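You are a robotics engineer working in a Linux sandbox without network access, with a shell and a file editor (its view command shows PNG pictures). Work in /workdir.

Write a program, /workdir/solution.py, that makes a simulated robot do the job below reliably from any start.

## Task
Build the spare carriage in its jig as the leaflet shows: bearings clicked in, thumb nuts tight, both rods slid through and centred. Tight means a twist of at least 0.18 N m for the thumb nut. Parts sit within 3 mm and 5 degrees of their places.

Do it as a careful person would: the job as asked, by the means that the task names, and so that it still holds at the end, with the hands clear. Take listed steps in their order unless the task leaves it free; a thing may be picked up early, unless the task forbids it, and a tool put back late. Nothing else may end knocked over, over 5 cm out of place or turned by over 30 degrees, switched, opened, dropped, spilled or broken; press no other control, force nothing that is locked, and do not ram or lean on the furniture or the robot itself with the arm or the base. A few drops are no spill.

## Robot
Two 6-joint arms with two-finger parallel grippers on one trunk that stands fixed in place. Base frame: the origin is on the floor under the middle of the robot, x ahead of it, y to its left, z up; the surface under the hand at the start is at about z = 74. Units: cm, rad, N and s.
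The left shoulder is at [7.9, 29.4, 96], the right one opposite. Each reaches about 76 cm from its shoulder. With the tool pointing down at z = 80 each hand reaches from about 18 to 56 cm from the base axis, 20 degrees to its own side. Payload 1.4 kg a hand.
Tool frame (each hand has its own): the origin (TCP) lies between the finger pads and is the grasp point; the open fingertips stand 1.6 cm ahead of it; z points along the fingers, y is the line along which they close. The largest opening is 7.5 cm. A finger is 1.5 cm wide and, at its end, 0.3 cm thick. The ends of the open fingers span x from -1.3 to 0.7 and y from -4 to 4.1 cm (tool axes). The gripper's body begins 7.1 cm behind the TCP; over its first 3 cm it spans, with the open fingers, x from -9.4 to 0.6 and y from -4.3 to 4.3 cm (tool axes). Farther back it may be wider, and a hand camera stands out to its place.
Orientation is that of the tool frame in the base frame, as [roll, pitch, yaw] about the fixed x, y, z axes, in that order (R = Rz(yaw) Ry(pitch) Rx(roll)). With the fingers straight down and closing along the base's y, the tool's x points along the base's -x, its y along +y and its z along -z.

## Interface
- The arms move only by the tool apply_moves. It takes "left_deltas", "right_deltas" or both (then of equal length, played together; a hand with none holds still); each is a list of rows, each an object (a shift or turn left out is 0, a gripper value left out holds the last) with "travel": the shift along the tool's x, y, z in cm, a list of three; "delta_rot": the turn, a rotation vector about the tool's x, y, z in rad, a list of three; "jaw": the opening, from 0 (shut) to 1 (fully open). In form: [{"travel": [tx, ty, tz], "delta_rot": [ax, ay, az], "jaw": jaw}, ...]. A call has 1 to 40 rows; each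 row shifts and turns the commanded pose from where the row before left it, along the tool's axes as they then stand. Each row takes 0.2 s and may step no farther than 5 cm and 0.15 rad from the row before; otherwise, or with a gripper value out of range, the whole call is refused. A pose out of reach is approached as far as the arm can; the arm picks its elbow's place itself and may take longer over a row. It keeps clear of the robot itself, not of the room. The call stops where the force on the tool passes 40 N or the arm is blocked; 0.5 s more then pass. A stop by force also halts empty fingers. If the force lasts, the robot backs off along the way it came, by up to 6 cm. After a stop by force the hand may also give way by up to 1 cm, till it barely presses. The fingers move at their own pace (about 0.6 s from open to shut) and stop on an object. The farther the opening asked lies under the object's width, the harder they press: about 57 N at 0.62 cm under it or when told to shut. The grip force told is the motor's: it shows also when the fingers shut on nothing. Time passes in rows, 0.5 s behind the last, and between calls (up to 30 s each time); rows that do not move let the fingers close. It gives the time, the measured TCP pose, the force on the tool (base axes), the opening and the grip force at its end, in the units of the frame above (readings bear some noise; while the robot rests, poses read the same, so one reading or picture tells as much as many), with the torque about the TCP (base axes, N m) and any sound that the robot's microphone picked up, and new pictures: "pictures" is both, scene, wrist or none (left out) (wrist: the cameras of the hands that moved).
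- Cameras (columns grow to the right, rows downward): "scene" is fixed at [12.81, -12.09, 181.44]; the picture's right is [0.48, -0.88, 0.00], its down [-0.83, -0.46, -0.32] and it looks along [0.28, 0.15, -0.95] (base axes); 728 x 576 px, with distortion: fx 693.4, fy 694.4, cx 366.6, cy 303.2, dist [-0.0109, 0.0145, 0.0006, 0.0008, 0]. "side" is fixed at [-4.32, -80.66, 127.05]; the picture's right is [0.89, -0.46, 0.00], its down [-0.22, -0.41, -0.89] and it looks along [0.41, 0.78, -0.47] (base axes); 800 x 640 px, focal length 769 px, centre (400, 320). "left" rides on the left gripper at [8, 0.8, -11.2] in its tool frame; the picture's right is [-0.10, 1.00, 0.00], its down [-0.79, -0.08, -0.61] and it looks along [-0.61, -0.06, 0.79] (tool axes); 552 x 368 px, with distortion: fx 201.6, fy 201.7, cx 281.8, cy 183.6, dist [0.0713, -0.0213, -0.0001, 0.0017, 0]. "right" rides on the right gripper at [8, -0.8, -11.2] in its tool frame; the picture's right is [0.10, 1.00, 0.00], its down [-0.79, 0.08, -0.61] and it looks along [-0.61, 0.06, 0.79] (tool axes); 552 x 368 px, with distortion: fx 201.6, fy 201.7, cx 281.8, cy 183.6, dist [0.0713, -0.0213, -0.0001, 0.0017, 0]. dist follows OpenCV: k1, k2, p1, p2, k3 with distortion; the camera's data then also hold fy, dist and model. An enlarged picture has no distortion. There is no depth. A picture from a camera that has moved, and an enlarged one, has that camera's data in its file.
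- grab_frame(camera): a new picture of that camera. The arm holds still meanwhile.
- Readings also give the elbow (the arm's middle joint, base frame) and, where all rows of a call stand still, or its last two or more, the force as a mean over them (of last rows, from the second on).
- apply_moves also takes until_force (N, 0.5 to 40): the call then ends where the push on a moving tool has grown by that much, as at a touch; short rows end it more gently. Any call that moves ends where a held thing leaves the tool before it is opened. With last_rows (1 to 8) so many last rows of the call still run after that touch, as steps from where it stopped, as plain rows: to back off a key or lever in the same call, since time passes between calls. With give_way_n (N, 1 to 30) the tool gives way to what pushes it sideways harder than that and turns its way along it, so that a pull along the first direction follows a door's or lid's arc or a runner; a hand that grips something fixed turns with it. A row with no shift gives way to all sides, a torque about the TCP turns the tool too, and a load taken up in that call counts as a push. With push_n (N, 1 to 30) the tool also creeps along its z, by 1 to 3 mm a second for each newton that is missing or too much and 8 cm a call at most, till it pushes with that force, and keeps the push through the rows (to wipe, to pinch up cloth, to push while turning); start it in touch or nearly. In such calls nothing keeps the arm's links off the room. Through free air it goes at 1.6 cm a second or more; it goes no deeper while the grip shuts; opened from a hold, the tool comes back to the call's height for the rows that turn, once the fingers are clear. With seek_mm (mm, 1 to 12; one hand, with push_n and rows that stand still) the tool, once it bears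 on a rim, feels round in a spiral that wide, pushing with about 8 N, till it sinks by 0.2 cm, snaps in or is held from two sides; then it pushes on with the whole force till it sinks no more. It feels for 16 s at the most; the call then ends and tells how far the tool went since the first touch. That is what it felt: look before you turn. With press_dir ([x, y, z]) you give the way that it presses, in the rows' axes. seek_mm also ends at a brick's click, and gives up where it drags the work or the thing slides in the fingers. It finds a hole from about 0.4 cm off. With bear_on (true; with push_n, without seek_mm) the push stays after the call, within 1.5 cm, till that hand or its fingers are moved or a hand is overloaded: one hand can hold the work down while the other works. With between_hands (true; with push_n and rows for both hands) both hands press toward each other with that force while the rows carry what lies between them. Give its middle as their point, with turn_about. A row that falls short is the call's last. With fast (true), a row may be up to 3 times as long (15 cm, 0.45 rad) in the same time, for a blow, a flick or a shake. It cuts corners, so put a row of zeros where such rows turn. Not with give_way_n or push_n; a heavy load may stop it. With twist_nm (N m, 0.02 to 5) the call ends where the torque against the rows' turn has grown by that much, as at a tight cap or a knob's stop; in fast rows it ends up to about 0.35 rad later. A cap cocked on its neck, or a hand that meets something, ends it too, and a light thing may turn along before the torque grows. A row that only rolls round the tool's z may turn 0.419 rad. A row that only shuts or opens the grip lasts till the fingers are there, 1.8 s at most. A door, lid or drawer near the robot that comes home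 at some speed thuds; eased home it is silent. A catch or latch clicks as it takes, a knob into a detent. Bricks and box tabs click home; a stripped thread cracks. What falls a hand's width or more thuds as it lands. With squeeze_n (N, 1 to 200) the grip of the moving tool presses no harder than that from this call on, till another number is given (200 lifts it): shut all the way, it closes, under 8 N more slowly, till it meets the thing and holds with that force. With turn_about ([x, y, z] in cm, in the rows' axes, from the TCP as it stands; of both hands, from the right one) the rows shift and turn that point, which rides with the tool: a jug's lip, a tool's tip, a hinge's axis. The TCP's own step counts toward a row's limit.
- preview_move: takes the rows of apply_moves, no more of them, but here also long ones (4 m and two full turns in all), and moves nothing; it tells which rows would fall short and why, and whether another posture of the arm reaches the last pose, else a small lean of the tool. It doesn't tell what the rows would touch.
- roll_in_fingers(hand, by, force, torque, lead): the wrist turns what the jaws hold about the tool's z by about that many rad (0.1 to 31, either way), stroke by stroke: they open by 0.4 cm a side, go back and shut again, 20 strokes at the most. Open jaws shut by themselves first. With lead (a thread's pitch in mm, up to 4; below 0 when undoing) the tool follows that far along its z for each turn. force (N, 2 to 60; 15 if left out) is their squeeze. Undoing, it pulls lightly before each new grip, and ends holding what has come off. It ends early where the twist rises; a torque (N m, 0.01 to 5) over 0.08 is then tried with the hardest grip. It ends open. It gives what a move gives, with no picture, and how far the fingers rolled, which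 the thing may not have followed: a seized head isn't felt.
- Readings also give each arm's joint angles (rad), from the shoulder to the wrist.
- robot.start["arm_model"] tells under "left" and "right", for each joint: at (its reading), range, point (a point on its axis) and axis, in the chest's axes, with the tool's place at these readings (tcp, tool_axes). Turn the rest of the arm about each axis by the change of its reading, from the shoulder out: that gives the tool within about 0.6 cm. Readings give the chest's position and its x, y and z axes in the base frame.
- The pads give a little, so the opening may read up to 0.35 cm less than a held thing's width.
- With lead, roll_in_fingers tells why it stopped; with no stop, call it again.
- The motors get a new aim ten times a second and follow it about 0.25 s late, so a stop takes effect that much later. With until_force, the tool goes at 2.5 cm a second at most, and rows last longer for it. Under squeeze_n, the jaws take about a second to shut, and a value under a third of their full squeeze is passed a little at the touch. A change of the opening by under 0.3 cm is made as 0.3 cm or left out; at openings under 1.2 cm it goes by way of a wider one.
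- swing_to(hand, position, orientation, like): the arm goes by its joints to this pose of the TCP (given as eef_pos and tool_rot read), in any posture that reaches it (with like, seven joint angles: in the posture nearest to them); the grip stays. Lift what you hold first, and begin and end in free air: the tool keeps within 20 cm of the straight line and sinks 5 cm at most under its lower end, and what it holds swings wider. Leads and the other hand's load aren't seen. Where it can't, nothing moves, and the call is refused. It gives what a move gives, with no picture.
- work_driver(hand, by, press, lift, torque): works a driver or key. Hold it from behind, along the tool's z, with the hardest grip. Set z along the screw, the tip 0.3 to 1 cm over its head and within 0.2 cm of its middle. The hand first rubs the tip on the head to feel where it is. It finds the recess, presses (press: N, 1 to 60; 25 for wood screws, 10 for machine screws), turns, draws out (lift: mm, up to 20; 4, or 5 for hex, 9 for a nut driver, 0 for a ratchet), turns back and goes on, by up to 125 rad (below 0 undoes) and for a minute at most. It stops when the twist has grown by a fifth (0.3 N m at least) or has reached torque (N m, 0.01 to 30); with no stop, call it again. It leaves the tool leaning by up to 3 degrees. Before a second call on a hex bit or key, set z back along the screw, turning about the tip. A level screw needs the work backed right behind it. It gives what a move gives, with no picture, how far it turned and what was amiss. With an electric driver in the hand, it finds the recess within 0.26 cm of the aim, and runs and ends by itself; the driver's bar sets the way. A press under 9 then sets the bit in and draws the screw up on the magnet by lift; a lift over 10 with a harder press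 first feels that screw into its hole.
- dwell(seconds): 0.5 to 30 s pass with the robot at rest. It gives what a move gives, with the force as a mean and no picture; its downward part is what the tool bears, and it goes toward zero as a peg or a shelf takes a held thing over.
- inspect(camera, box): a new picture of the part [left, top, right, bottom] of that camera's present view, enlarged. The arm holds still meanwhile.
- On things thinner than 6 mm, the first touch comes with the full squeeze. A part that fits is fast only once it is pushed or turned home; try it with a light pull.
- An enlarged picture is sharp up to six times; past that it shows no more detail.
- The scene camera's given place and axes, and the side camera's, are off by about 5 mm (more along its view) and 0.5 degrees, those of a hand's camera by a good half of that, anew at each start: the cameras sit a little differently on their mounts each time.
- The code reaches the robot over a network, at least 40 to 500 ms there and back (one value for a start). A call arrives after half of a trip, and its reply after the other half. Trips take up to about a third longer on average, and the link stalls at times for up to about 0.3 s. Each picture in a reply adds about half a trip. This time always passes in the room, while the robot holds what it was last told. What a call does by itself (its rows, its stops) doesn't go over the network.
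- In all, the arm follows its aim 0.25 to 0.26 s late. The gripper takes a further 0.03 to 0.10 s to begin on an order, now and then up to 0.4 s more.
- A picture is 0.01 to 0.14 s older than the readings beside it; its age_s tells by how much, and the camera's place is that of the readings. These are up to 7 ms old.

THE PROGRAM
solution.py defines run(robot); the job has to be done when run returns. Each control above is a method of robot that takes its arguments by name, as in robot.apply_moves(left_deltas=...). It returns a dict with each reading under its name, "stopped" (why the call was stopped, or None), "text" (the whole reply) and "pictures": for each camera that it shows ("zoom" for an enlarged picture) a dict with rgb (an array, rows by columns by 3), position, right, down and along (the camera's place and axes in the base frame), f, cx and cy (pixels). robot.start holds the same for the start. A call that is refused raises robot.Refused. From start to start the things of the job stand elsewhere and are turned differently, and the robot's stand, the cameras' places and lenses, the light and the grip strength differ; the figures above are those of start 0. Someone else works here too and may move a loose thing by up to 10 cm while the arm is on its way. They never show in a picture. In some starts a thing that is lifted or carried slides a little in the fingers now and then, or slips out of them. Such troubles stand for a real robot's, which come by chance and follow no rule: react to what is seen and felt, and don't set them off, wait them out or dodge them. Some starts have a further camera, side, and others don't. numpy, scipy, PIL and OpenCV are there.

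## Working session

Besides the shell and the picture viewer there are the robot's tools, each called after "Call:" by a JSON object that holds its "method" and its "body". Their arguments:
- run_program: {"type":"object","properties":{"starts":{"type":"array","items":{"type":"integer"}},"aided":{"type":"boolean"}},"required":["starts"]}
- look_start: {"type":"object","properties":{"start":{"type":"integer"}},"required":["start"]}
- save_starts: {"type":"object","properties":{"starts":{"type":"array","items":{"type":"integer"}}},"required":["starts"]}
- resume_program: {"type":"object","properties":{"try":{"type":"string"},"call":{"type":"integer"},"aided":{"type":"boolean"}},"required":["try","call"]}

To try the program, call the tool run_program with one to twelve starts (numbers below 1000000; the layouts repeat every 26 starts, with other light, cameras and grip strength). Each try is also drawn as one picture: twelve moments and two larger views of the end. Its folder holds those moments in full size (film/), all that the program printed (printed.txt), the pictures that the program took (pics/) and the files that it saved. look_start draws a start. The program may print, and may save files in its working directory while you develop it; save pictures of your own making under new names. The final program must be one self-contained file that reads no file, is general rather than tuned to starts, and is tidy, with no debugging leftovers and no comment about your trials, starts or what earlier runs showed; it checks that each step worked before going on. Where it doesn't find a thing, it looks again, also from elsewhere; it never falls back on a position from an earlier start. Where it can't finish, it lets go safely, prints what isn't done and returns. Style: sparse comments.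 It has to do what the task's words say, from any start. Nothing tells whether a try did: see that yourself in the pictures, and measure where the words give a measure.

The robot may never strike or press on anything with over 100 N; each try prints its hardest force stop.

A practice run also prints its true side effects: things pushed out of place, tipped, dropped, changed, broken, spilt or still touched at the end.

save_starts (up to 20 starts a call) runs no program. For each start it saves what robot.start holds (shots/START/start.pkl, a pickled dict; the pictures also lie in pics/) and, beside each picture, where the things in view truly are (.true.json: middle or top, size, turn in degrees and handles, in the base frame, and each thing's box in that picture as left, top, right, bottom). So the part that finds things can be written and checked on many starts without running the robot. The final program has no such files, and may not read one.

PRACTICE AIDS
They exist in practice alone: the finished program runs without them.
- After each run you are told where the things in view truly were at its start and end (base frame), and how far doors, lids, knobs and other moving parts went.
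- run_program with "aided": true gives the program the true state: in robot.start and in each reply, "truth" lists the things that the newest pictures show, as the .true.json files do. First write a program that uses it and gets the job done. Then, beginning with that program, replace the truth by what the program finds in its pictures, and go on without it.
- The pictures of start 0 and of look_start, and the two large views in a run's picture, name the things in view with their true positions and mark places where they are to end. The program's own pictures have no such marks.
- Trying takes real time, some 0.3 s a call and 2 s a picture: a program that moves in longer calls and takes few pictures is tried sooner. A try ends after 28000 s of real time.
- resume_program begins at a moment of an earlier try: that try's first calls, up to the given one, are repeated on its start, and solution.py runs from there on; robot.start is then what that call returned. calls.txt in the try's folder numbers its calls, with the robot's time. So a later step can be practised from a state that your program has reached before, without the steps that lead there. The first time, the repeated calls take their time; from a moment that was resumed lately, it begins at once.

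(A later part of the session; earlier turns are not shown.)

```bash
cd /workdir && cat src/i_job.py
```

```text
# ---------------------------------------------------------------- building

# The leaflet's steps, in the carriage's axes.
STEPS = ([(BEARING, Pose(ALONG, clip)) for clip in CLIPS]
         + [(IDLER, Pose(p=[x, y, 1.0])) for x, y, _ in PINS]
         + [(SPACER, Pose(p=[x, y, 1.0])) for x, y, _ in STUDS]
         + [(COVER, Pose(p=[0, 0, 2.25]))]
         + [(NUT, Pose(p=[x, y, 3.15])) for x, y, _ in STUDS]
         + [(ROD, Pose(ALONG, [x, 0, 1.05])) for x in (4.2, -4.2)])
TIGHT = 0.38         # N m as read: the twist asked for, the wrist's friction and a margin
FIRM = 0.22          # N m as read: more than a running nut takes


class Job(Fetcher):
    def aligned(self, arm, seat):
        """The tool's pose with the held thing at its seat, turned no more than that needs."""
        if arm.held.kind is not COVER:
            spin = twist(seat, arm.pose() @ arm.hold)[3:] @ seat.R[:, 2]
            seat = seat.turned(np.clip(spin, -0.04, 0.04) * seat.R[:, 2])
        return seat @ arm.hold.inv()

    def register(self, arm, guide):
        """Measures the held thing and the carriage from where the hand stands; guide: the points that matter."""
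        kind, held = arm.held.kind, (arm.pose() @ arm.hold)(arm.held.kind.points * 1.15)
        close = arm.look_at(guide if kind is ROD else np.vstack([held, guide]), kind.zoom)
        wide = arm.look_at(self.jig(footprint(0 * UP, 7.5)))
        self.measure_held(arm, close)
        pose = arm.camera().inv() @ self.jig
        fit = Fit([wide, close], self.assembly(), pose, stiffness(0.25, 0.006), self.occluders(arm, close) + [(STAND, pose)],
                  reaches=(9, 5, 2.5))
        note('register', fit.support, fit.count, (arm.camera() @ fit.pose)(self.jig.inv()(guide.mean(0))) - guide.mean(0), twist(self.jig, arm.camera() @ fit.pose)[3:] * 57); snap('reg', fit, [wide, close])  #DBG
        if fit.support > 0.55:
            arm.anchor(self.jig, fit.pose)

    def line_up(self, arm, seat):
        """Brings the held thing just above its guide; gives the tool's pose with the thing seated."""
        entry = ENTRY[arm.held.kind]
        for _ in range(3):
            self.register(arm, footprint(seat.p + (entry - 1) * UP, 1.2, 0.6))
            tool = self.aligned(arm, seat)
            miss = arm.miss(tool.moved(entry * UP), arm.hold.p)
            note('line up', miss)  #DBG
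            if norm(miss[:2]) < 0.35:
                break
            if miss[2] > -0.3:
                self.rise(arm, miss[2] + 1.2, 0.5)
            arm.move(tool.moved((entry + 1.2) * UP), 0.5)
        arm.move(tool.moved((entry + 0.5) * UP), 0.5)
        return tool

    def hover(self, arm, seat):
        entry = ENTRY[arm.held.kind]
        self.travel(arm, seat.moved((3.5 + max(entry, 1.6)) * UP) @ arm.hold.inv())
        self.sight(arm)
        self.measure_held(arm)
        arm.move(self.aligned(arm, seat).moved((entry + 1.6) * UP), 1.0)

    def lay_in(self, arm, seat):
        """Lowers a bearing onto its clip; where it stands on the clip's end, tries anew."""
        self.hover(arm, seat)
        for more in (True, True, False):
            tool = self.line_up(arm, seat)
            arm.settle(tool.moved(0.9 * UP), arm.hold.p, 0.08)
            arm.move(tool.moved(0.45 * UP), 0.3, free=False)
            arm.settle(tool.moved(0.45 * UP), arm.hold.p, 0.12, 2)
            arm.move(tool, 0.3, free=False)
            miss = arm.miss(tool, arm.hold.p)
            note('on clip', miss)  #DBG
            if miss[2] > (-0.3 if more else -0.7) and norm(miss[:2]) < (0.25 if more else 0.6):
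                return True
            arm.move(tool.moved(1.4 * UP), 0.5, free=False)
        self.rise(arm, 3, 1.0)
        if self.seen_at(arm, BEARING, seat, (0, 0.2)):
            self.things.append(Thing(BEARING, seat, 2))
        return False

    def feel_in(self, arm, mouth, point, way, along, span, depth):
        """Rubs a point of the held thing to and fro over its guide's mouth; tells whether it sinks in."""
        stops, lead = [-arm.miss(mouth, point)], 0.15
        sign = math.copysign(1, stops[0] @ along)
        for aside in (0, 0, 0.1, -0.1, 0.2, -0.2, None):
            here, sinks, sign = stops[-1], np.array(stops) @ way, -sign
            note('  feel', aside, float(sinks[-1]), float(here @ along), float(here @ cross(way, along)), 'lead', float(lead), arm.reply[arm.side + '_ft_force'])  #DBG
            if sinks[-1] > min(depth, sinks.min() + 0.8 * depth):
                return norm(cross(here, way)) < 0.55
            if aside is None:
                return arm.held.kind is NUT and sinks[-1] > 0.1 and np.ptp(np.array(stops[-3:]) @ along) < 0.2
            goal = sign * (span + lead) * along + aside * cross(way, along) + sinks[-1] * way
            path = np.linspace(here, goal, 2 + int(norm(goal - here) / 0.12))[1:]
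            arm.glide([arm.solve(mouth.moved(shift))[0] for shift in path], 3.0 * way, push=True)
            stops.append(-arm.miss(mouth, point))
            lead = np.clip(lead + 0.8 * (span - sign * stops[-1] @ along), 0, 0.6)

    def slip_on(self, arm, seat):
        """Lowers a bored thing over its pin or studs."""
        self.hover(arm, seat)
        kind, entry = arm.held.kind, ENTRY[arm.held.kind]
        out = unit((seat.p - arm.kin.base) * (1, 1, 0))
        for yaw in (0, 0.015, -0.015):
            tool = self.line_up(arm, seat).turned(yaw * UP, seat.p)
            foot, mouth = arm.hold.p - arm.pose().R[2] * kind.half, tool.moved(entry * UP)
            arm.settle(mouth.moved(0.3 * UP), foot, 0.05)
            note('lined', arm.miss(mouth.moved(0.3 * UP), foot))  #DBG
            arm.move(mouth.moved(-0.8 * UP), 0.25, free=False)
            if self.feel_in(arm, mouth, foot, -UP, out, 0.28, 0.33):
                if kind is NUT:
                    self.turn(arm, seat.p, -0.9)
                    arm.press(0 * UP, 2)
                else:
                    arm.move(Pose(arm.pose().R, vec(*arm.pose().p[:2], tool.p[2] + 0.1)), 0.5, free=False)
                    note('down', arm.miss(tool, foot))  #DBG
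                return True
            arm.press(0 * UP, 2)
            arm.move(arm.pose().moved(1.2 * UP), 0.5, free=False)
        self.rise(arm, 3, 1.0)
        return False

    def thread(self, arm, seat):
        """Slides the held rod through the first bearing and into the second."""
        axis, tip = seat.R[:, 2], lambda: arm.hold(10 * UP)
        at = lambda depth: self.aligned(arm, seat).moved((depth - ENTRY[ROD]) * axis)
        self.travel(arm, seat.moved(-(ENTRY[ROD] + 3) * axis + 5 * UP) @ arm.hold.inv())
        self.sight(arm)
        self.measure_held(arm)
        arm.move(arm.reachable(at(-3)), 1.0)
        for up in (0, 0, 0.2, -0.2, 0.4):
            for _ in range(3):
                arm.move(at(-1.4), 0.6)
                self.register(arm, footprint(seat.p - 5.3 * axis, 1.6))
                note('line up', arm.miss(at(-1.4), tip()), twist(arm.pose(), at(-1.4))[3:] * 57)  #DBG
                if norm(arm.miss(at(-1.4), tip())) < 0.5:
                    break
            mouth = at(0).moved(up * UP)
            arm.move(mouth.moved(-0.6 * axis), 0.4)
            arm.settle(mouth.moved(-0.5 * axis), tip(), 0.05)
            note('lined', up, arm.miss(mouth.moved(-0.5 * axis), tip()))  #DBG
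            arm.move(mouth.moved(1.2 * axis), 0.3, free=False)
            if self.feel_in(arm, mouth, tip(), axis, UP, 0.3, 0.75):
                lack = cross(axis, arm.miss(at(1.2), tip())) / norm(tip())
                arm.hold = arm.pose().inv() @ (arm.pose() @ arm.hold).turned(lack, arm.pose()(TIP))
                self.feed(arm, seat, -ROD_SHORT, 0.4)
                return True
            arm.press(0 * UP, 2)
            arm.move(arm.pose().moved((arm.miss(mouth, tip()) @ axis - 1.2) * axis), 0.5, free=False)
        arm.move(arm.reachable(at(-3)), 0.6)
        self.rise(arm, 4, 1.0)
        return False

    def feed(self, arm, line, target, near):
        """Slides the held rod in its bearings to this offset, in short pushes; stirs it where it sticks."""
        axis, lag, stir = line.R[:, 2], 0.1, 0.0
        offset = lambda: ((arm.pose() @ arm.hold).p - line.p) @ axis
        with contextlib.suppress(Setback):
            for _ in range(24):
                start = offset()
                rest = target - start
                if abs(rest) < near or stir > 0.05 or self.heard("pop"):
                    break
                step, tool = math.copysign(min(abs(rest) + lag, 1.3), rest), self.aligned(arm, line).moved(-0.05 * UP)
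                ways = [line.R @ level(0.6 * i) * stir * min(1, i / 4, (19 - i) / 4) for i in range(20 if stir else 3)]
                arm.glide([arm.solve(tool.moved((start + step * min(1, (i + 1) / 3)) * axis).turned(way, line.p - 3.6 * axis))[0]
                           for i, way in enumerate(ways)], free=False)
                made = (offset() - start) * np.sign(step)
                note('fed', float(offset()), 'step', float(step), 'made', float(made), 'stir', stir, arm.miss(tool.moved(offset() * axis), TIP), np.round(arm.aim - arm.q, 3).tolist())  #DBG
                lag = np.clip(abs(step) - made, 0, 1) if made < abs(rest) else 0.7 * lag
                stir = stir + 0.012 if abs(step) > 1 and made < min(0.45, abs(rest) / 2) else 0.0
            arm.press(0 * UP, 2)

    def bring(self, kind, place):
        """Fetches a thing, puts it on its guide and lets go; gives it, or None if it didn't go on."""
        arm, seat = self.fetch(kind, place)
        if not arm:
            return self.lodged(kind, place)
        checkpoint(self, 'held', arm=arm.side, seat=seat)  #DBG
        if not {BEARING: self.lay_in, ROD: self.thread}.get(kind, self.slip_on)(arm, seat):
            self.set_down(arm, place)
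            return None
        return self.let_go(arm)

    def lose(self, thing):
        """Forgets a thing that isn't where it was put, and looks for it close by."""
        self.things.remove(thing)
        self.look_around(self.busy, thing.pose.p, 8)

    def check(self, thing, place):
        """Looks whether a thing has slid down to its seat."""
        for enough in (0.6, 0.42):
            seen = self.seen_at(self.busy, thing.kind, place, (0, 0.5, 1.0), enough)
            if seen and seen.p[2] < place.p[2] + 0.4:
                return True
            self.rise(self.busy, 1.5)
            self.sight(self.busy)
        if seen:
            thing.pose = seen
        else:
            self.lose(thing)
        return False

    def click(self, thing, place):
        """Presses a bearing home with the shut fingertips, till it snaps."""
        room, point, choices = self.room(thing), vec(0.3, 0, 2.27), []
        for arm, yaw, tilt in itertools.product(self.arms, (0, -15, 15, -30, 30), TILTS[TILTS > 0]):
            R = self.jig.R @ tool_axes(yaw * RAD, tilt)
            tool = Pose(R, place.p - R @ point)
            ease = room.ease(arm, tool, (0.0,), lift=2.5)
            if ease is not None:
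                far = norm(place.p - arm.kin.base)
                choices.append((ease - 0.5 * tilt - 0.01 * abs(yaw) - 0.5 * (arm is not self.busy) - 0.2 * max(0, far - 54), arm, tool))
        snapped = lambda: self.heard("snap")
        for _ in range(2):
            seen = self.seen_at(self.busy, BEARING, place, (0, 0.4))
            thing.pose = seen or place
            if snapped() or not choices or seen and (abs(seen.R[2, 2]) > 0.075 or norm((seen.p - place.p)[:2]) > 0.4):
                break
            _, arm, tool = best(choices)
            note('click', arm.side, math.degrees(math.acos(-tool.R[2, 2])), float(norm(place.p - arm.kin.base)))  #DBG
            self.travel(arm, tool.moved(3.5 * UP), 0.0)
            self.sight(arm)
            arm.move(tool.moved(0.8 * UP))
            arm.settle(tool.moved(0.7 * UP), point, 0.1, 3)
            arm.move(tool.moved(0.1 * UP), 0.3, free=False)
            with contextlib.suppress(Setback):
                for force in (6, 14, 16, 18, 20, 22, 24, 26):
                    arm.press(arm.easiest(force), 3)
                    note('press', force, arm.heard, arm.miss(tool, point), arm.reply[arm.side + '_ft_force'], arm.aim - arm.q)  #DBG
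                    if snapped():
                        break
            arm.press(0 * UP, 3)
            self.rise(arm, 4)
            if snapped():
                break
        return snapped()

    def reseat(self, place):
        """Presses home again a bearing that was heard to leave its clip."""
        if self.heard("pop"):
            self.listen()
            for bearing in sorted((t for t in self.things if t.kind is BEARING and t.mounted), key=lambda t: norm(t.pose.p - place.p))[:2]:
                seat, bearing.mounted = bearing.pose, False
                snapped = self.click(bearing, seat)
                bearing.pose, bearing.mounted = seat, True
                if snapped:
                    return
            raise Stuck("a bearing has come out of its clip")

    def turning(self, room, arm, centres):
        """The tilt and the range of headings that give the longest clockwise stroke on a nut."""
        out = centres[0] - arm.kin.base
        headings, choices = math.atan2(out[1], out[0]) + np.arange(100, -101, -10) * RAD, []
        for tilt in np.arange(0, 46, 5) * RAD:
            free = [all(room.ease(arm, nut_grip(c, heading, tilt), (3.6,), 0.25, 2, 1.3) is not None for c in centres)
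                    for heading in headings]
            runs, n = ndimage.label(free)
            for k in range(n):
                span = headings[runs == k + 1]
                choices.append((span[0] - span[-1] - 1.5 * tilt, arm, tilt, span[0], span[-1]))
        return best(choices)

    def turn(self, arm, centre, angle):
        """Turns the gripped nut about its stud, bearing down on it all the while; tells whether it then resists."""
        start, resists = arm.pose(), True
        with contextlib.suppress(Setback):
            arm.glide(arm.arc(start, angle, centre), -3.0 * UP, push=True)
            resists = arm.reply[arm.side + "_moment"][2] > FIRM
        note('turn', float(angle), resists, 'did', twist(start, arm.pose())[3:], 'at', arm.pose()(start.inv()(centre)) - centre, arm.reply[arm.side + '_moment'], float(arm.width))  #DBG
        return resists

    def tighten(self, arm, centre):
        """Turns the gripped nut on in small steps; tells whether it then bears the full twist."""
        start, twists = arm.pose(), []
        for step in range(1, 15):
            with contextlib.suppress(Setback):
                arm.glide([arm.solve(start.turned(-0.04 * step * UP, centre))[0]], -2.0 * UP, push=True)
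            twists.append(arm.reply[arm.side + "_moment"][2])
            if np.sum(np.array(twists) > TIGHT) == 3 or step > 3 and max(twists[-2:]) < FIRM:
                break
        note('tighten', np.array(twists))  #DBG
        return np.sum(np.array(twists) > TIGHT) >= 2

    def close_on(self, arm, tool):
        for _ in range(3):
            if arm.pose().gap(tool)[0] > 0.6:
                arm.move(tool, 0.5)
            arm.settle(tool, TIP, 0.15, 2)
            if norm(arm.miss(tool, TIP)) < 0.3:
                break
            arm.resume()
        arm.shut(45)
        note('regrip', arm.miss(tool, TIP), float(arm.width))  #DBG

    def screw_down(self, nut, place):
        """Runs a nut down its stud, stroke by stroke, and tightens it."""
        room = self.room(nut, *self.loose(CARRIAGE))
        plans = [self.turning(room, a, [place.p, place.p + 0.6 * UP]) for a in self.arms]
        if not any(plans):
            raise Stuck("the nut can't be turned")
        _, arm, tilt, first, last = best([(p[0] + 0.4 * (p[1] is self.busy), *p[1:]) for p in plans if p])
        note('strokes', arm.side, math.degrees(tilt), math.degrees(first), math.degrees(last))  #DBG
        height, near, misses = min(nut.pose.p[2] - place.p[2], 0.7), False, 0
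        self.travel(arm, nut_grip(place.p, first, tilt).moved(4 * UP), 3.8)
        self.sight(arm)
        arm.move(nut_grip(place.p, first, tilt).moved(2 * UP))
        for _ in range(math.ceil(75 / (first - last))):
            seen = self.seen_at(arm, NUT, place, (height, height + 0.3, height - 0.3))
            height = np.clip(seen.p[2] - place.p[2] if seen else height - 0.02 * (first - last), 0, 1.2)
            nut.pose = place.moved(height * UP)
            self.close_on(arm, nut_grip(nut.pose.p, first, tilt))
            misses = misses + 1 if arm.width < 2 else 0
            tight = not misses and near and self.tighten(arm, nut.pose.p)
            heading = lambda: (first + last) / 2 + twist(nut_grip(nut.pose.p, (first + last) / 2, tilt), arm.pose())[5]
            if not misses and not tight:
                near = self.turn(arm, nut.pose.p, last - heading()) or height < 0.15
            arm.press(0 * UP, 2)
            arm.open(3.8)
            if tight or misses > (1 if seen else 0):
                self.rise(arm, 4, 1.0)
                if not tight and not seen:
                    self.lose(nut)
                return tight
            now = heading()
            arm.glide(arm.arc(nut_grip(nut.pose.p, now, tilt), first - now, nut.pose.p))
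        raise Stuck("a nut does not get tight")

    def shift_rod(self, rod, place):
        """Takes a rod in the bearings by one end and slides it to the middle."""
        room, choices, stroke = self.room(rod), [], place.p - rod.pose.p
        for arm, grip in itertools.product(self.arms, rod_grips(rod, (5, 20, 35), (18.4,))):
            eases = []
            for share in np.linspace(0, 1, 2 + int(norm(stroke) / 1.5)):
                eases.append(room.ease(arm, grip.tool.moved(share * stroke), (2.2, 0.8), lift=2.5))
                if eases[-1] is None:
                    break
            else:
                choices.append((min(eases) - 0.3 * grip.cost + 0.5 * (arm is self.busy), arm, grip.tool))
        if not choices:
            raise Stuck("a rod's end can't be reached")
        _, arm, tool = best(choices)
        note('shift', arm.side, tool.R[:, 2], stroke)  #DBG
        self.travel(arm, tool.moved(3.5 * UP), 2.2)
        self.sight(arm)
        arm.move(tool.moved(1.8 * UP))
        arm.settle(tool.moved(1.7 * UP), TIP, 0.12, 3)
        arm.move(tool, 0.5, free=False)
        self.sight(arm)
        arm.settle(tool, TIP, 0.12, 3)
        note('at grip', arm.miss(tool, TIP))  #DBG
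        arm.shut(30)
        note('shut', float(arm.width))  #DBG
        if arm.width > 0.4:
            line = Pose(about(place.R[:, 2] * np.sign(place.R[:, 2] @ (rod.pose.p - tool.p))), place.p)
            arm.held, arm.gripped, arm.hold = rod, arm.width, arm.pose().inv() @ Pose(line.R, rod.pose.p)
            self.feed(arm, line, 0.0, 0.07)
            self.let_go(arm, 1.0)
        self.rise(arm, 4, 1.0)

    def rod_ends(self, arm, pose, span):
        """How far those ends of a rod in the bearings that are seen clearly lie from this pose."""
        shifts = []
        for end in (-1, 1):
            pic = arm.look_at(footprint(pose(10 * end * UP), span + 0.6))
            others = [pic.hand, (STAND + self.assembly(), pic.pose.inv() @ self.jig)]
            shift, clearness = rod_end([pic], pic.pose.inv() @ pose, others, end, span)
            note('  end', end, span, float(shift), float(clearness))  #DBG
            shifts += [shift] * bool(clearness > 32 / span ** 2 and abs(shift) < span - 0.1)
        return shifts

    def rod_offset(self, place, guess):
        """How far along its axis a rod in the bearings is seen from centred, or None."""
        arm, looks = self.busy, 0
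        for tilt, height in ((15, 6.5), (25, 9), (35, 7), (20, 7.5), (10, 10), (45, 9), (5, 8), (30, 11)):
            view = arm.reachable(Pose(self.jig.R @ tool_axes(0, tilt * RAD), place.p + height * UP))
            if arm.solve(view)[1] > 0.05:
                self.travel(arm, view, 0.0)
                self.sight(arm)
                looks += 1
                shifts = self.rod_ends(arm, place @ Pose(p=guess * UP), 2.0)
                if len(shifts) == 2 and np.ptp(shifts) < 0.5 or len(shifts) == 1 and looks > 2:
                    return guess + np.mean(shifts)
                if not shifts:
                    guess += np.mean(self.rod_ends(arm, place @ Pose(p=guess * UP), 8.0) or [-guess])
        return None

    def centre(self, rod, place):
        """Slides a rod through its bearings till both ends stand out alike."""
        believed = lambda: (rod.pose.p - place.p) @ place.R[:, 2]
        offset = believed()
        for _ in range(5):
            rod.pose = place @ Pose(p=offset * UP)
            self.reseat(place)
            self.shift_rod(rod, place)
            self.reseat(place)
            offset = self.rod_offset(place, believed())
            note('offset', offset)  #DBG
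            if offset is None:
                self.things.remove(rod)
                return False
            if abs(offset) < 0.16:
                break
        if abs(offset) > 0.3:
            raise Stuck("a rod could not be centred")
        return True

    def mount(self, kind, place):
        finish, thing = {BEARING: self.click, NUT: self.screw_down, ROD: self.centre}.get(kind, self.check), None
        stopped = False
        self.listen()
        for _ in range(10):
            try:
                if stopped:
                    stopped = False
                    self.recover()
                thing = thing or self.bring(kind, place)
                if thing:
                    self.rise(self.busy, 4, 1.0)
                    checkpoint(self, 'let go', thing=thing)  #DBG
                    if finish(thing, place):
                        thing.pose, thing.mounted = place, True
                        return
                    note('NOT DONE', kind.name)  #DBG
                thing = None
            except Setback as setback:
                note('SETBACK', str(setback))  #DBG
                stopped = True
        raise Stuck("the " + kind.name + " could not be put in")

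    def build(self):
        self.survey()
        for kind, pose in STEPS:
            self.mount(kind, self.jig @ pose)
        self.park(self.busy)

    def give_up(self):
        """Sets down what a hand holds, and takes the hands away."""
        if self.busy:
            self.recover()
            if self.busy.held:
                self.set_down(self.busy, self.jig)
            self.park(self.busy)


def run(robot):
    job = Job(robot)
    try:
        job.build()
    except (Stuck, Setback, robot.Refused) as trouble:
        lacking = ", ".join(f"{job.lacking(kind)} x {kind.name}" for kind in COUNTS if job.lacking(kind))
        print(f"Stopped: {trouble}. Not in place: {lacking or 'nothing'}.")
        with contextlib.suppress(Stuck, Setback, robot.Refused):
            job.give_up()
```

```bash
cd /workdir && grep -v "travel" runs/023_start5205/log.txt | awk '$1<=700' | grep -v "sight\|register\|held\|line up\|press\|on clip\|  feel" | cut -c1-190 | head -150
```

```text
    12 c9 jig 0.90 434
    94 c49 fixtures [('jig', 0.0, array([53.44, -7.43])), ('parts board', 0.82, array([53.  , 18.25])), ('cover rest', 0.65, array([39.75,  8.25])), ('rod rest', 0.77, array([ 49.75, -28.75]
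    94 c49 part idler [50.57  8.6  75.5 ] [0. 0. 1.] 2.00
    94 c49 part idler [60.91  5.35 74.7 ] [-0.  0.  1.] 1.97
    94 c49 part idler [42.49 20.7  74.7 ] [0. 0. 1.] 1.92
    94 c49 part idler [ 37.35 -15.78  74.7 ] [ 0. -0.  1.] 2.01
    94 c49 part spacer [65.29  6.78 75.  ] [-0.  0.  1.] 1.94
    94 c49 part bearing [36.23 -2.76 74.75] [ 0.64  0.77 -0.  ] 1.80
    94 c49 part nut [60.04 23.61 75.43] [0.79 0.07 0.61] 1.75
    94 c49 part bearing [31.25 18.72 74.75] [0.71 0.71 0.  ] 1.77
    94 c49 part spacer [35.56 21.66 75.  ] [-0. -0.  1.] 1.73
    94 c49 part nut [62.03  2.01 75.45] [-0.62  0.64  0.45] 1.79
    94 c49 part bearing [45.36  4.62 74.75] [-0.24  0.97  0.  ] 1.79
    94 c49 part bearing [63.05 -3.94 74.75] [-0.99  0.17 -0.  ] 1.67
    94 c49 CHECKPOINT bearing call 49
    94 c49 plan bearing [63.05 -3.94 74.75] [-0.99  0.17 -0.  ] right margin None merit 3.64 z [ 0.63 -0.11 -0.77] y [0.17 0.99 0.  ]
   120 c53 glimpse 0.76 549 [-0.1  -0.01  0.  ]
   120 c53   seen nut [62.58  0.86 74.65] [0. 0. 1.] [  0.87   1.   102.     2.07]
   120 c54 measure bearing 0.43 244 [ 0.37 -0.52 -0.13] [-0.99  0.13  0.05]
   120 c55 glimpse 0.96 556 [ 0.02 -0.03 -0.02]
   120 c55   seen idler [61.27  5.08 74.7 ] [-0. -0.  1.] [  0.88   0.9  131.     1.88]
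   120 c55   seen nut [62.73  0.89 74.65] [-0. -0.  1.] [ 0.79  0.96 77.    1.85]
   120 c55   seen bearing [63.53 -4.49 74.75] [-0.99  0.17  0.  ] [ 0.49  0.84 75.    1.25]
   120 c55 plan bearing [63.53 -4.49 74.75] [-0.99  0.17  0.  ] right margin 1.00 merit 0.34 z [ 0.25  0.69 -0.68] y [-0.94  0.34  0.  ]
   130 c57 glimpse 0.83 387 [ 0.14 -0.1   0.06]
   130 c57   seen nut [62.69  0.78 74.65] [-0. -0.  1.] [  0.74   0.95 111.     1.87]
   130 c57   seen bearing [63.13 -4.4  74.75] [-0.98  0.2   0.  ] [  0.68   0.89 115.     1.66]
   130 c57 plan bearing [63.13 -4.4  74.75] [-0.98  0.2   0.  ] right margin 1.00 merit 0.97 z [ 0.14  0.68 -0.72] y [-0.98  0.2   0.  ]
   135 c60 measure bearing 0.80 188 [ 0.37  0.24 -0.23] [-0.99  0.15 -0.01]
   137 c61 SURPRISE [0 1 2 3 4 5] [0.001, 0.052, -0.036, 0.089, 0.001, -0.001] [ 0.23  1.36  0.45  0.76  0.84 -1.04]
   143 c65 SURPRISE [1 2 3 4] [0.03, -0.077, 0.067, 0.009] [ 0.24  1.37  0.52  0.77  0.84 -1.04]
   150 c69 at grip [-0.25 -0.01 -1.17]
   153 c71 shut 0.00 of 2.40
   156 c73 plan bearing [45.36  4.62 74.75] [-0.24  0.97  0.  ] right margin 1.00 merit 2.38 z [ 0.25  0.06 -0.97] y [-0.24  0.97  0.  ]
   164 c75 refit parts board [0.18 0.94] 63 own 0.94 63 [ 0.88  0.16  0.03 -0.06  0.03  0.04]
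   164 c75 refit cover [0.77 0.77 0.76 0.77 0.77 0.77] 106 own 0.94 87 [ 0.08  0.23 -0.14 -0.1   0.26  0.11]
   164 c75   seen bearing [45.54  4.42 74.75] [-0.22  0.98  0.  ] [  0.78   0.93 134.     1.81]
   164 c75 plan bearing [45.54  4.42 74.75] [-0.22  0.98  0.  ] right margin 1.00 merit 2.36 z [ 0.25  0.06 -0.97] y [-0.22  0.98  0.  ]
   169 c78 measure bearing 0.81 167 [ 0.1  -0.04 -0.15] [-0.22  0.97  0.01]
   178 c83 at grip [0.08 0.09 0.13]
   179 c84 shut 2.36 of 2.40
   209 c103 CHECKPOINT let go call 103
   209 c104 seen at bearing [0.68 0.66] 114 [ 0.03 -0.11  0.13  0.   -0.07 -0.14]
   209 c104 click right 25.00 60.77
   220 c111    text right heard: snap
   225 c114 CHECKPOINT bearing call 114
   225 c114 plan bearing [36.23 -2.76 74.75] [ 0.64  0.77 -0.  ] right margin 1.00 merit 2.36 z [ 0.2  -0.17 -0.97] y [0.64 0.77 0.  ]
   232 c116   seen bearing [36.84 -2.88 74.75] [ 0.61  0.8  -0.  ] [  0.69   0.54 131.     1.33]
   232 c116 plan bearing [36.84 -2.88 74.75] [ 0.61  0.8  -0.  ] right margin 1.00 merit 2.34 z [ 0.21 -0.16 -0.97] y [0.61 0.8  0.  ]
   236 c119 measure bearing 0.88 151 [-0.43  0.26 -0.1 ] [0.65 0.76 0.  ]
   242 c122 at grip [-0.04  0.    0.03]
   244 c123 shut 2.36 of 2.40
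   305 c165 CHECKPOINT let go call 165
   305 c166 seen at bearing [0.54 0.5 ] 127 [-0.04 -0.1  -0.04  0.01  0.22 -0.05]
   305 c166 click right 20.00 58.28
   322 c176    text right heard: snap
   326 c178 CHECKPOINT bearing call 178
   326 c178 plan bearing [31.25 18.72 74.75] [0.71 0.71 0.  ] right margin 1.00 merit 2.42 z [-0.24  0.24 -0.94] y [0.71 0.71 0.  ]
   333 c180   seen bearing [31.1  18.79 74.75] [ 0.69  0.72 -0.  ] [  0.76   0.76 139.     1.61]
   333 c180   seen spacer [34.96 21.96 75.  ] [ 0. -0.  1.] [ 0.75  0.8  94.    1.53]
   333 c180 plan bearing [31.1  18.79 74.75] [ 0.69  0.72 -0.  ] right margin 1.00 merit 2.41 z [-0.25  0.24 -0.94] y [0.69 0.72 0.  ]
   338 c183 measure bearing 0.75 166 [ 0.07 -0.04 -0.32] [0.69 0.72 0.02]
   343 c186 at grip [-0.04  0.05 -0.09]
   345 c187 shut 2.36 of 2.40
   376 c207 CHECKPOINT let go call 207
   376 c208 seen at bearing [0.75 0.34] 103 [-0.13  0.12  0.06  0.92 -0.1  -0.05]
   376 c208 click right 10.00 53.68
   389 c215    text right heard: snap
   392 c217 CHECKPOINT bearing call 217
   392 c217 plan bearing [63.5  -4.16 74.75] [-0.99  0.15 -0.  ] right margin 1.00 merit 1.79 z [ 0.22  0.66 -0.72] y [-0.95  0.32  0.  ]
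   400 c220 glimpse 0.72 505 [ 0.11 -0.3   0.21]
   400 c220   seen nut [62.7   0.95 74.65] [-0. -0.  1.] [  0.79   0.87 110.     1.85]
   400 c220   seen bearing [63.13 -4.19 74.75] [ 0.99 -0.15 -0.  ] [  0.7    0.79 109.     1.59]
   400 c220 plan bearing [63.13 -4.19 74.75] [ 0.99 -0.15 -0.  ] right margin 1.00 merit 1.14 z [ 0.11  0.69 -0.72] y [-0.99  0.15  0.  ]
   406 c223 measure bearing 0.55 178 [ 0.72  0.36 -0.62] [ 0.99 -0.17  0.03]
   408 c224    text right stopped in row 4 (right hand): the force on the tool passed its limit at 40 N (the readings are from after the stop); the commanded pose is now the measured one
   408 c225 SETBACK stopped in row 4 (right hand): the force on the tool passed its limit at 40 N (the readings are from after the stop); the commanded pose is now the measured one
   415 c228 plan bearing [63.85 -3.83 74.75] [ 0.99 -0.17  0.  ] right margin 1.00 merit 2.00 z [ 0.24  0.69 -0.68] y [-0.94  0.33  0.  ]
   418 c230 glimpse 0.49 472 [ 0.16 -0.09  0.11]
   418 c230   seen bearing [63.66 -2.39 74.75] [ 0.99 -0.15 -0.  ] [ 0.76  0.89 82.    1.75]
   418 c230   seen nut [62.63  0.98 75.17] [0.17 0.42 0.89] [ 0.67  0.58 62.    1.13]
   418 c230 plan bearing [63.66 -2.39 74.75] [ 0.99 -0.15 -0.  ] right margin 1.00 merit 1.86 z [ 0.24  0.69 -0.68] y [-0.95  0.32  0.  ]
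   423 c233 measure bearing 0.77 145 [-0.01  0.16 -0.46] [ 1.   -0.03 -0.05]
   432 c238 at grip [-0.41 -0.12 -0.61]
   435 c240 shut 0.00 of 2.40
   439 c242 plan bearing [63.65 -2.23 74.75] [ 1.   -0.03 -0.  ] right margin 1.00 merit 1.63 z [ 0.16  0.77 -0.62] y [-0.98  0.2   0.  ]
   441 c244 glimpse 0.16 478 [0.23 0.03 0.02]
   441 c244   seen bearing [63.67 -2.07 74.87] [ 0.99  0.1  -0.11] [  0.64   0.59 123.     1.34]
   441 c244 plan bearing [63.67 -2.07 74.87] [ 0.99  0.1  -0.11] right margin None merit 2.26 z [ 0.58  0.28 -0.77] y [-0.44  0.9   0.  ]
   448 c246 glimpse 0.39 703 [0.75 0.54 0.13]
   448 c246   seen nut [62.45  1.22 75.67] [0. 0. 1.] [  0.57   0.78 128.     1.54]
   448 c246   seen bearing [64.29 -3.46 74.75] [-0.99  0.16  0.  ] [  0.71   0.61 152.     1.29]
   448 c246 plan bearing [64.29 -3.46 74.75] [-0.99  0.16  0.  ] right margin 1.00 merit 1.63 z [ 0.26  0.74 -0.62] y [-0.94  0.33  0.  ]
   453 c248 glimpse 0.63 329 [0.06 0.39 0.1 ]
   453 c248   seen bearing [63.36 -2.99 74.93] [ 0.97  0.19 -0.15] [  0.59   0.58 139.     1.33]
   453 c248   seen nut [62.46  0.29 75.03] [0.12 0.3  0.95] [ 0.56  0.62 69.    1.06]
   453 c248 plan bearing [63.36 -2.99 74.93] [ 0.97  0.19 -0.15] right margin None merit 2.46 z [ 0.6   0.23 -0.77] y [-0.36  0.93  0.  ]
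   462 c252 measure bearing 0.19 244 [-0.05  0.29 -0.48] [ 0.98  0.17 -0.09]
   508 c276 part idler [50.43  8.64 75.5 ] [-0.  0.  1.] 2.02
   508 c276 part idler [60.75  5.42 74.7 ] [-0. -0.  1.] 2.09
   508 c276 part idler [42.4  20.94 74.7 ] [-0. -0.  1.] 2.06
   508 c276 part idler [ 37.23 -15.48  74.7 ] [0. 0. 1.] 2.13
   508 c276 part spacer [65.15  6.84 75.  ] [-0. -0.  1.] 1.99
   508 c276 part nut [59.56 23.62 76.23] [0.8  0.07 0.59] 1.82
   508 c276 part spacer [35.01 21.94 75.09] [0.05 0.13 0.99] 1.81
   508 c276 part bearing [62.97 -3.93 74.75] [ 0.99 -0.16  0.  ] 1.79
   508 c276 part nut [61.76  2.1  75.43] [-0.18  0.78  0.6 ] 1.73
   508 c276 part bearing [ 46.41 -14.32  76.55] [-0.11  0.99  0.  ] 1.25
   508 c276 plan bearing [ 46.41 -14.32  76.55] [-0.11  0.99  0.  ] right margin 1.00 merit 2.85 z [ 0.26  0.03 -0.97] y [-0.11  0.99  0.  ]
   519 c278 glimpse 0.66 390 [-0.07  0.02  0.02]
   519 c279 measure bearing 0.46 125 [ 0.34 -0.26 -0.03] [-0.05  1.    0.02]
   519 c280 glimpse 0.79 445 [ 0.03 -0.02 -0.02]
   519 c280   seen idler [61.25  5.19 74.7 ] [-0. -0.  1.] [ 0.67  0.98 63.    1.75]
   519 c280   seen idler [50.75  8.57 75.5 ] [0. 0. 1.] [ 0.69  0.89 79.    1.68]
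   562 c302 part idler [50.48  8.6  75.5 ] [ 0. -0.  1.] 2.14
   562 c302 part idler [60.85  5.35 74.7 ] [-0. -0.  1.] 2.10
   562 c302 part idler [42.35 20.74 74.7 ] [-0.  0.  1.] 2.06
   562 c302 part idler [ 37.24 -15.82  74.7 ] [ 0. -0.  1.] 2.11
   562 c302 part spacer [65.21  6.82 75.  ] [-0.  0.  1.] 2.04
   562 c302 part nut [61.84  2.05 75.43] [-0.24  0.76  0.6 ] 1.91
   562 c302 part nut [59.62 23.62 76.23] [0.81 0.07 0.59] 1.82
   562 c302 part spacer [35.41 21.69 75.  ] [ 0. -0.  1.] 1.82
   562 c302 part bearing [63.03 -3.96 74.75] [ 0.99 -0.16 -0.  ] 1.77
   621 c330 part idler [50.48  8.6  75.5 ] [ 0. -0.  1.] 2.14
   621 c330 part idler [ 37.35 -15.66  74.7 ] [0. 0. 1.] 2.16
   621 c330 part idler [41.94 21.28 74.7 ] [ 0. -0.  1.] 2.14
   621 c330 part idler [60.7   5.64 74.7 ] [-0. -0.  1.] 2.15
   621 c330 part spacer [65.21  6.82 75.  ] [-0.  0.  1.] 2.04
   621 c330 part nut [62.33  1.9  74.65] [ 0. -0.  1.] 2.08
   621 c330 part nut [59.51 24.13 76.23] [0.81 0.07 0.58] 1.81
   621 c330 part spacer [35.41 21.69 75.  ] [ 0. -0.  1.] 1.82
   621 c330 part bearing [63.03 -3.96 74.75] [ 0.99 -0.16 -0.  ] 1.77
   621 c330 plan bearing [63.03 -3.96 74.75] [ 0.99 -0.16 -0.  ] right margin None merit 3.51 z [ 0.57 -0.09 -0.82] y [0.16 0.99 0.  ]
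   636 c332 glimpse 0.88 631 [ 0.08  0.16 -0.03]
   636 c332   seen nut [62.59  0.87 74.65] [0. 0. 1.] [  0.88   0.97 106.     2.05]
   636 c332   seen spacer [63.77 -4.49 74.7 ] [-0.99  0.13 -0.  ] [ 0.64  0.67 95.    1.24]
   636 c333 measure bearing 0.35 238 [ 0.25 -0.41 -0.05] [ 0.99 -0.11 -0.07]
   636 c334 glimpse 0.95 713 [-0.02 -0.03  0.01]
   636 c334   seen nut [62.78  0.92 74.65] [-0.  0.  1.] [ 0.81  0.98 82.    1.88]
   636 c334   seen idler [61.23  5.09 74.7 ] [-0.  0.  1.] [  0.88   0.9  129.     1.88]
   636 c334   seen spacer [63.13 -4.41 75.  ] [-0.  0.  1.] [ 0.68  0.65 65.    1.13]
   681 c356 part idler [50.49  8.57 75.5 ] [-0.  0.  1.] 2.10
   681 c356 part idler [60.85  5.33 74.7 ] [ 0. -0.  1.] 2.09
   681 c356 part idler [42.26 20.79 74.7 ] [-0. -0.  1.] 2.07
   681 c356 part idler [ 37.14 -15.74  74.7 ] [-0.  0.  1.] 2.13
   681 c356 part spacer [65.29  6.71 75.  ] [ 0. -0.  1.] 1.97
   681 c356 part spacer [35.32 21.72 75.  ] [-0.  0.  1.] 1.83
   681 c356 part nut [61.85  2.   75.43] [-0.21  0.78  0.59] 1.88
   681 c356 part nut [59.59 23.58 76.23] [0.81 0.07 0.59] 1.75
   681 c356 part bearing [63.01 -3.99 74.75] [-0.99  0.17 -0.  ] 1.65
```

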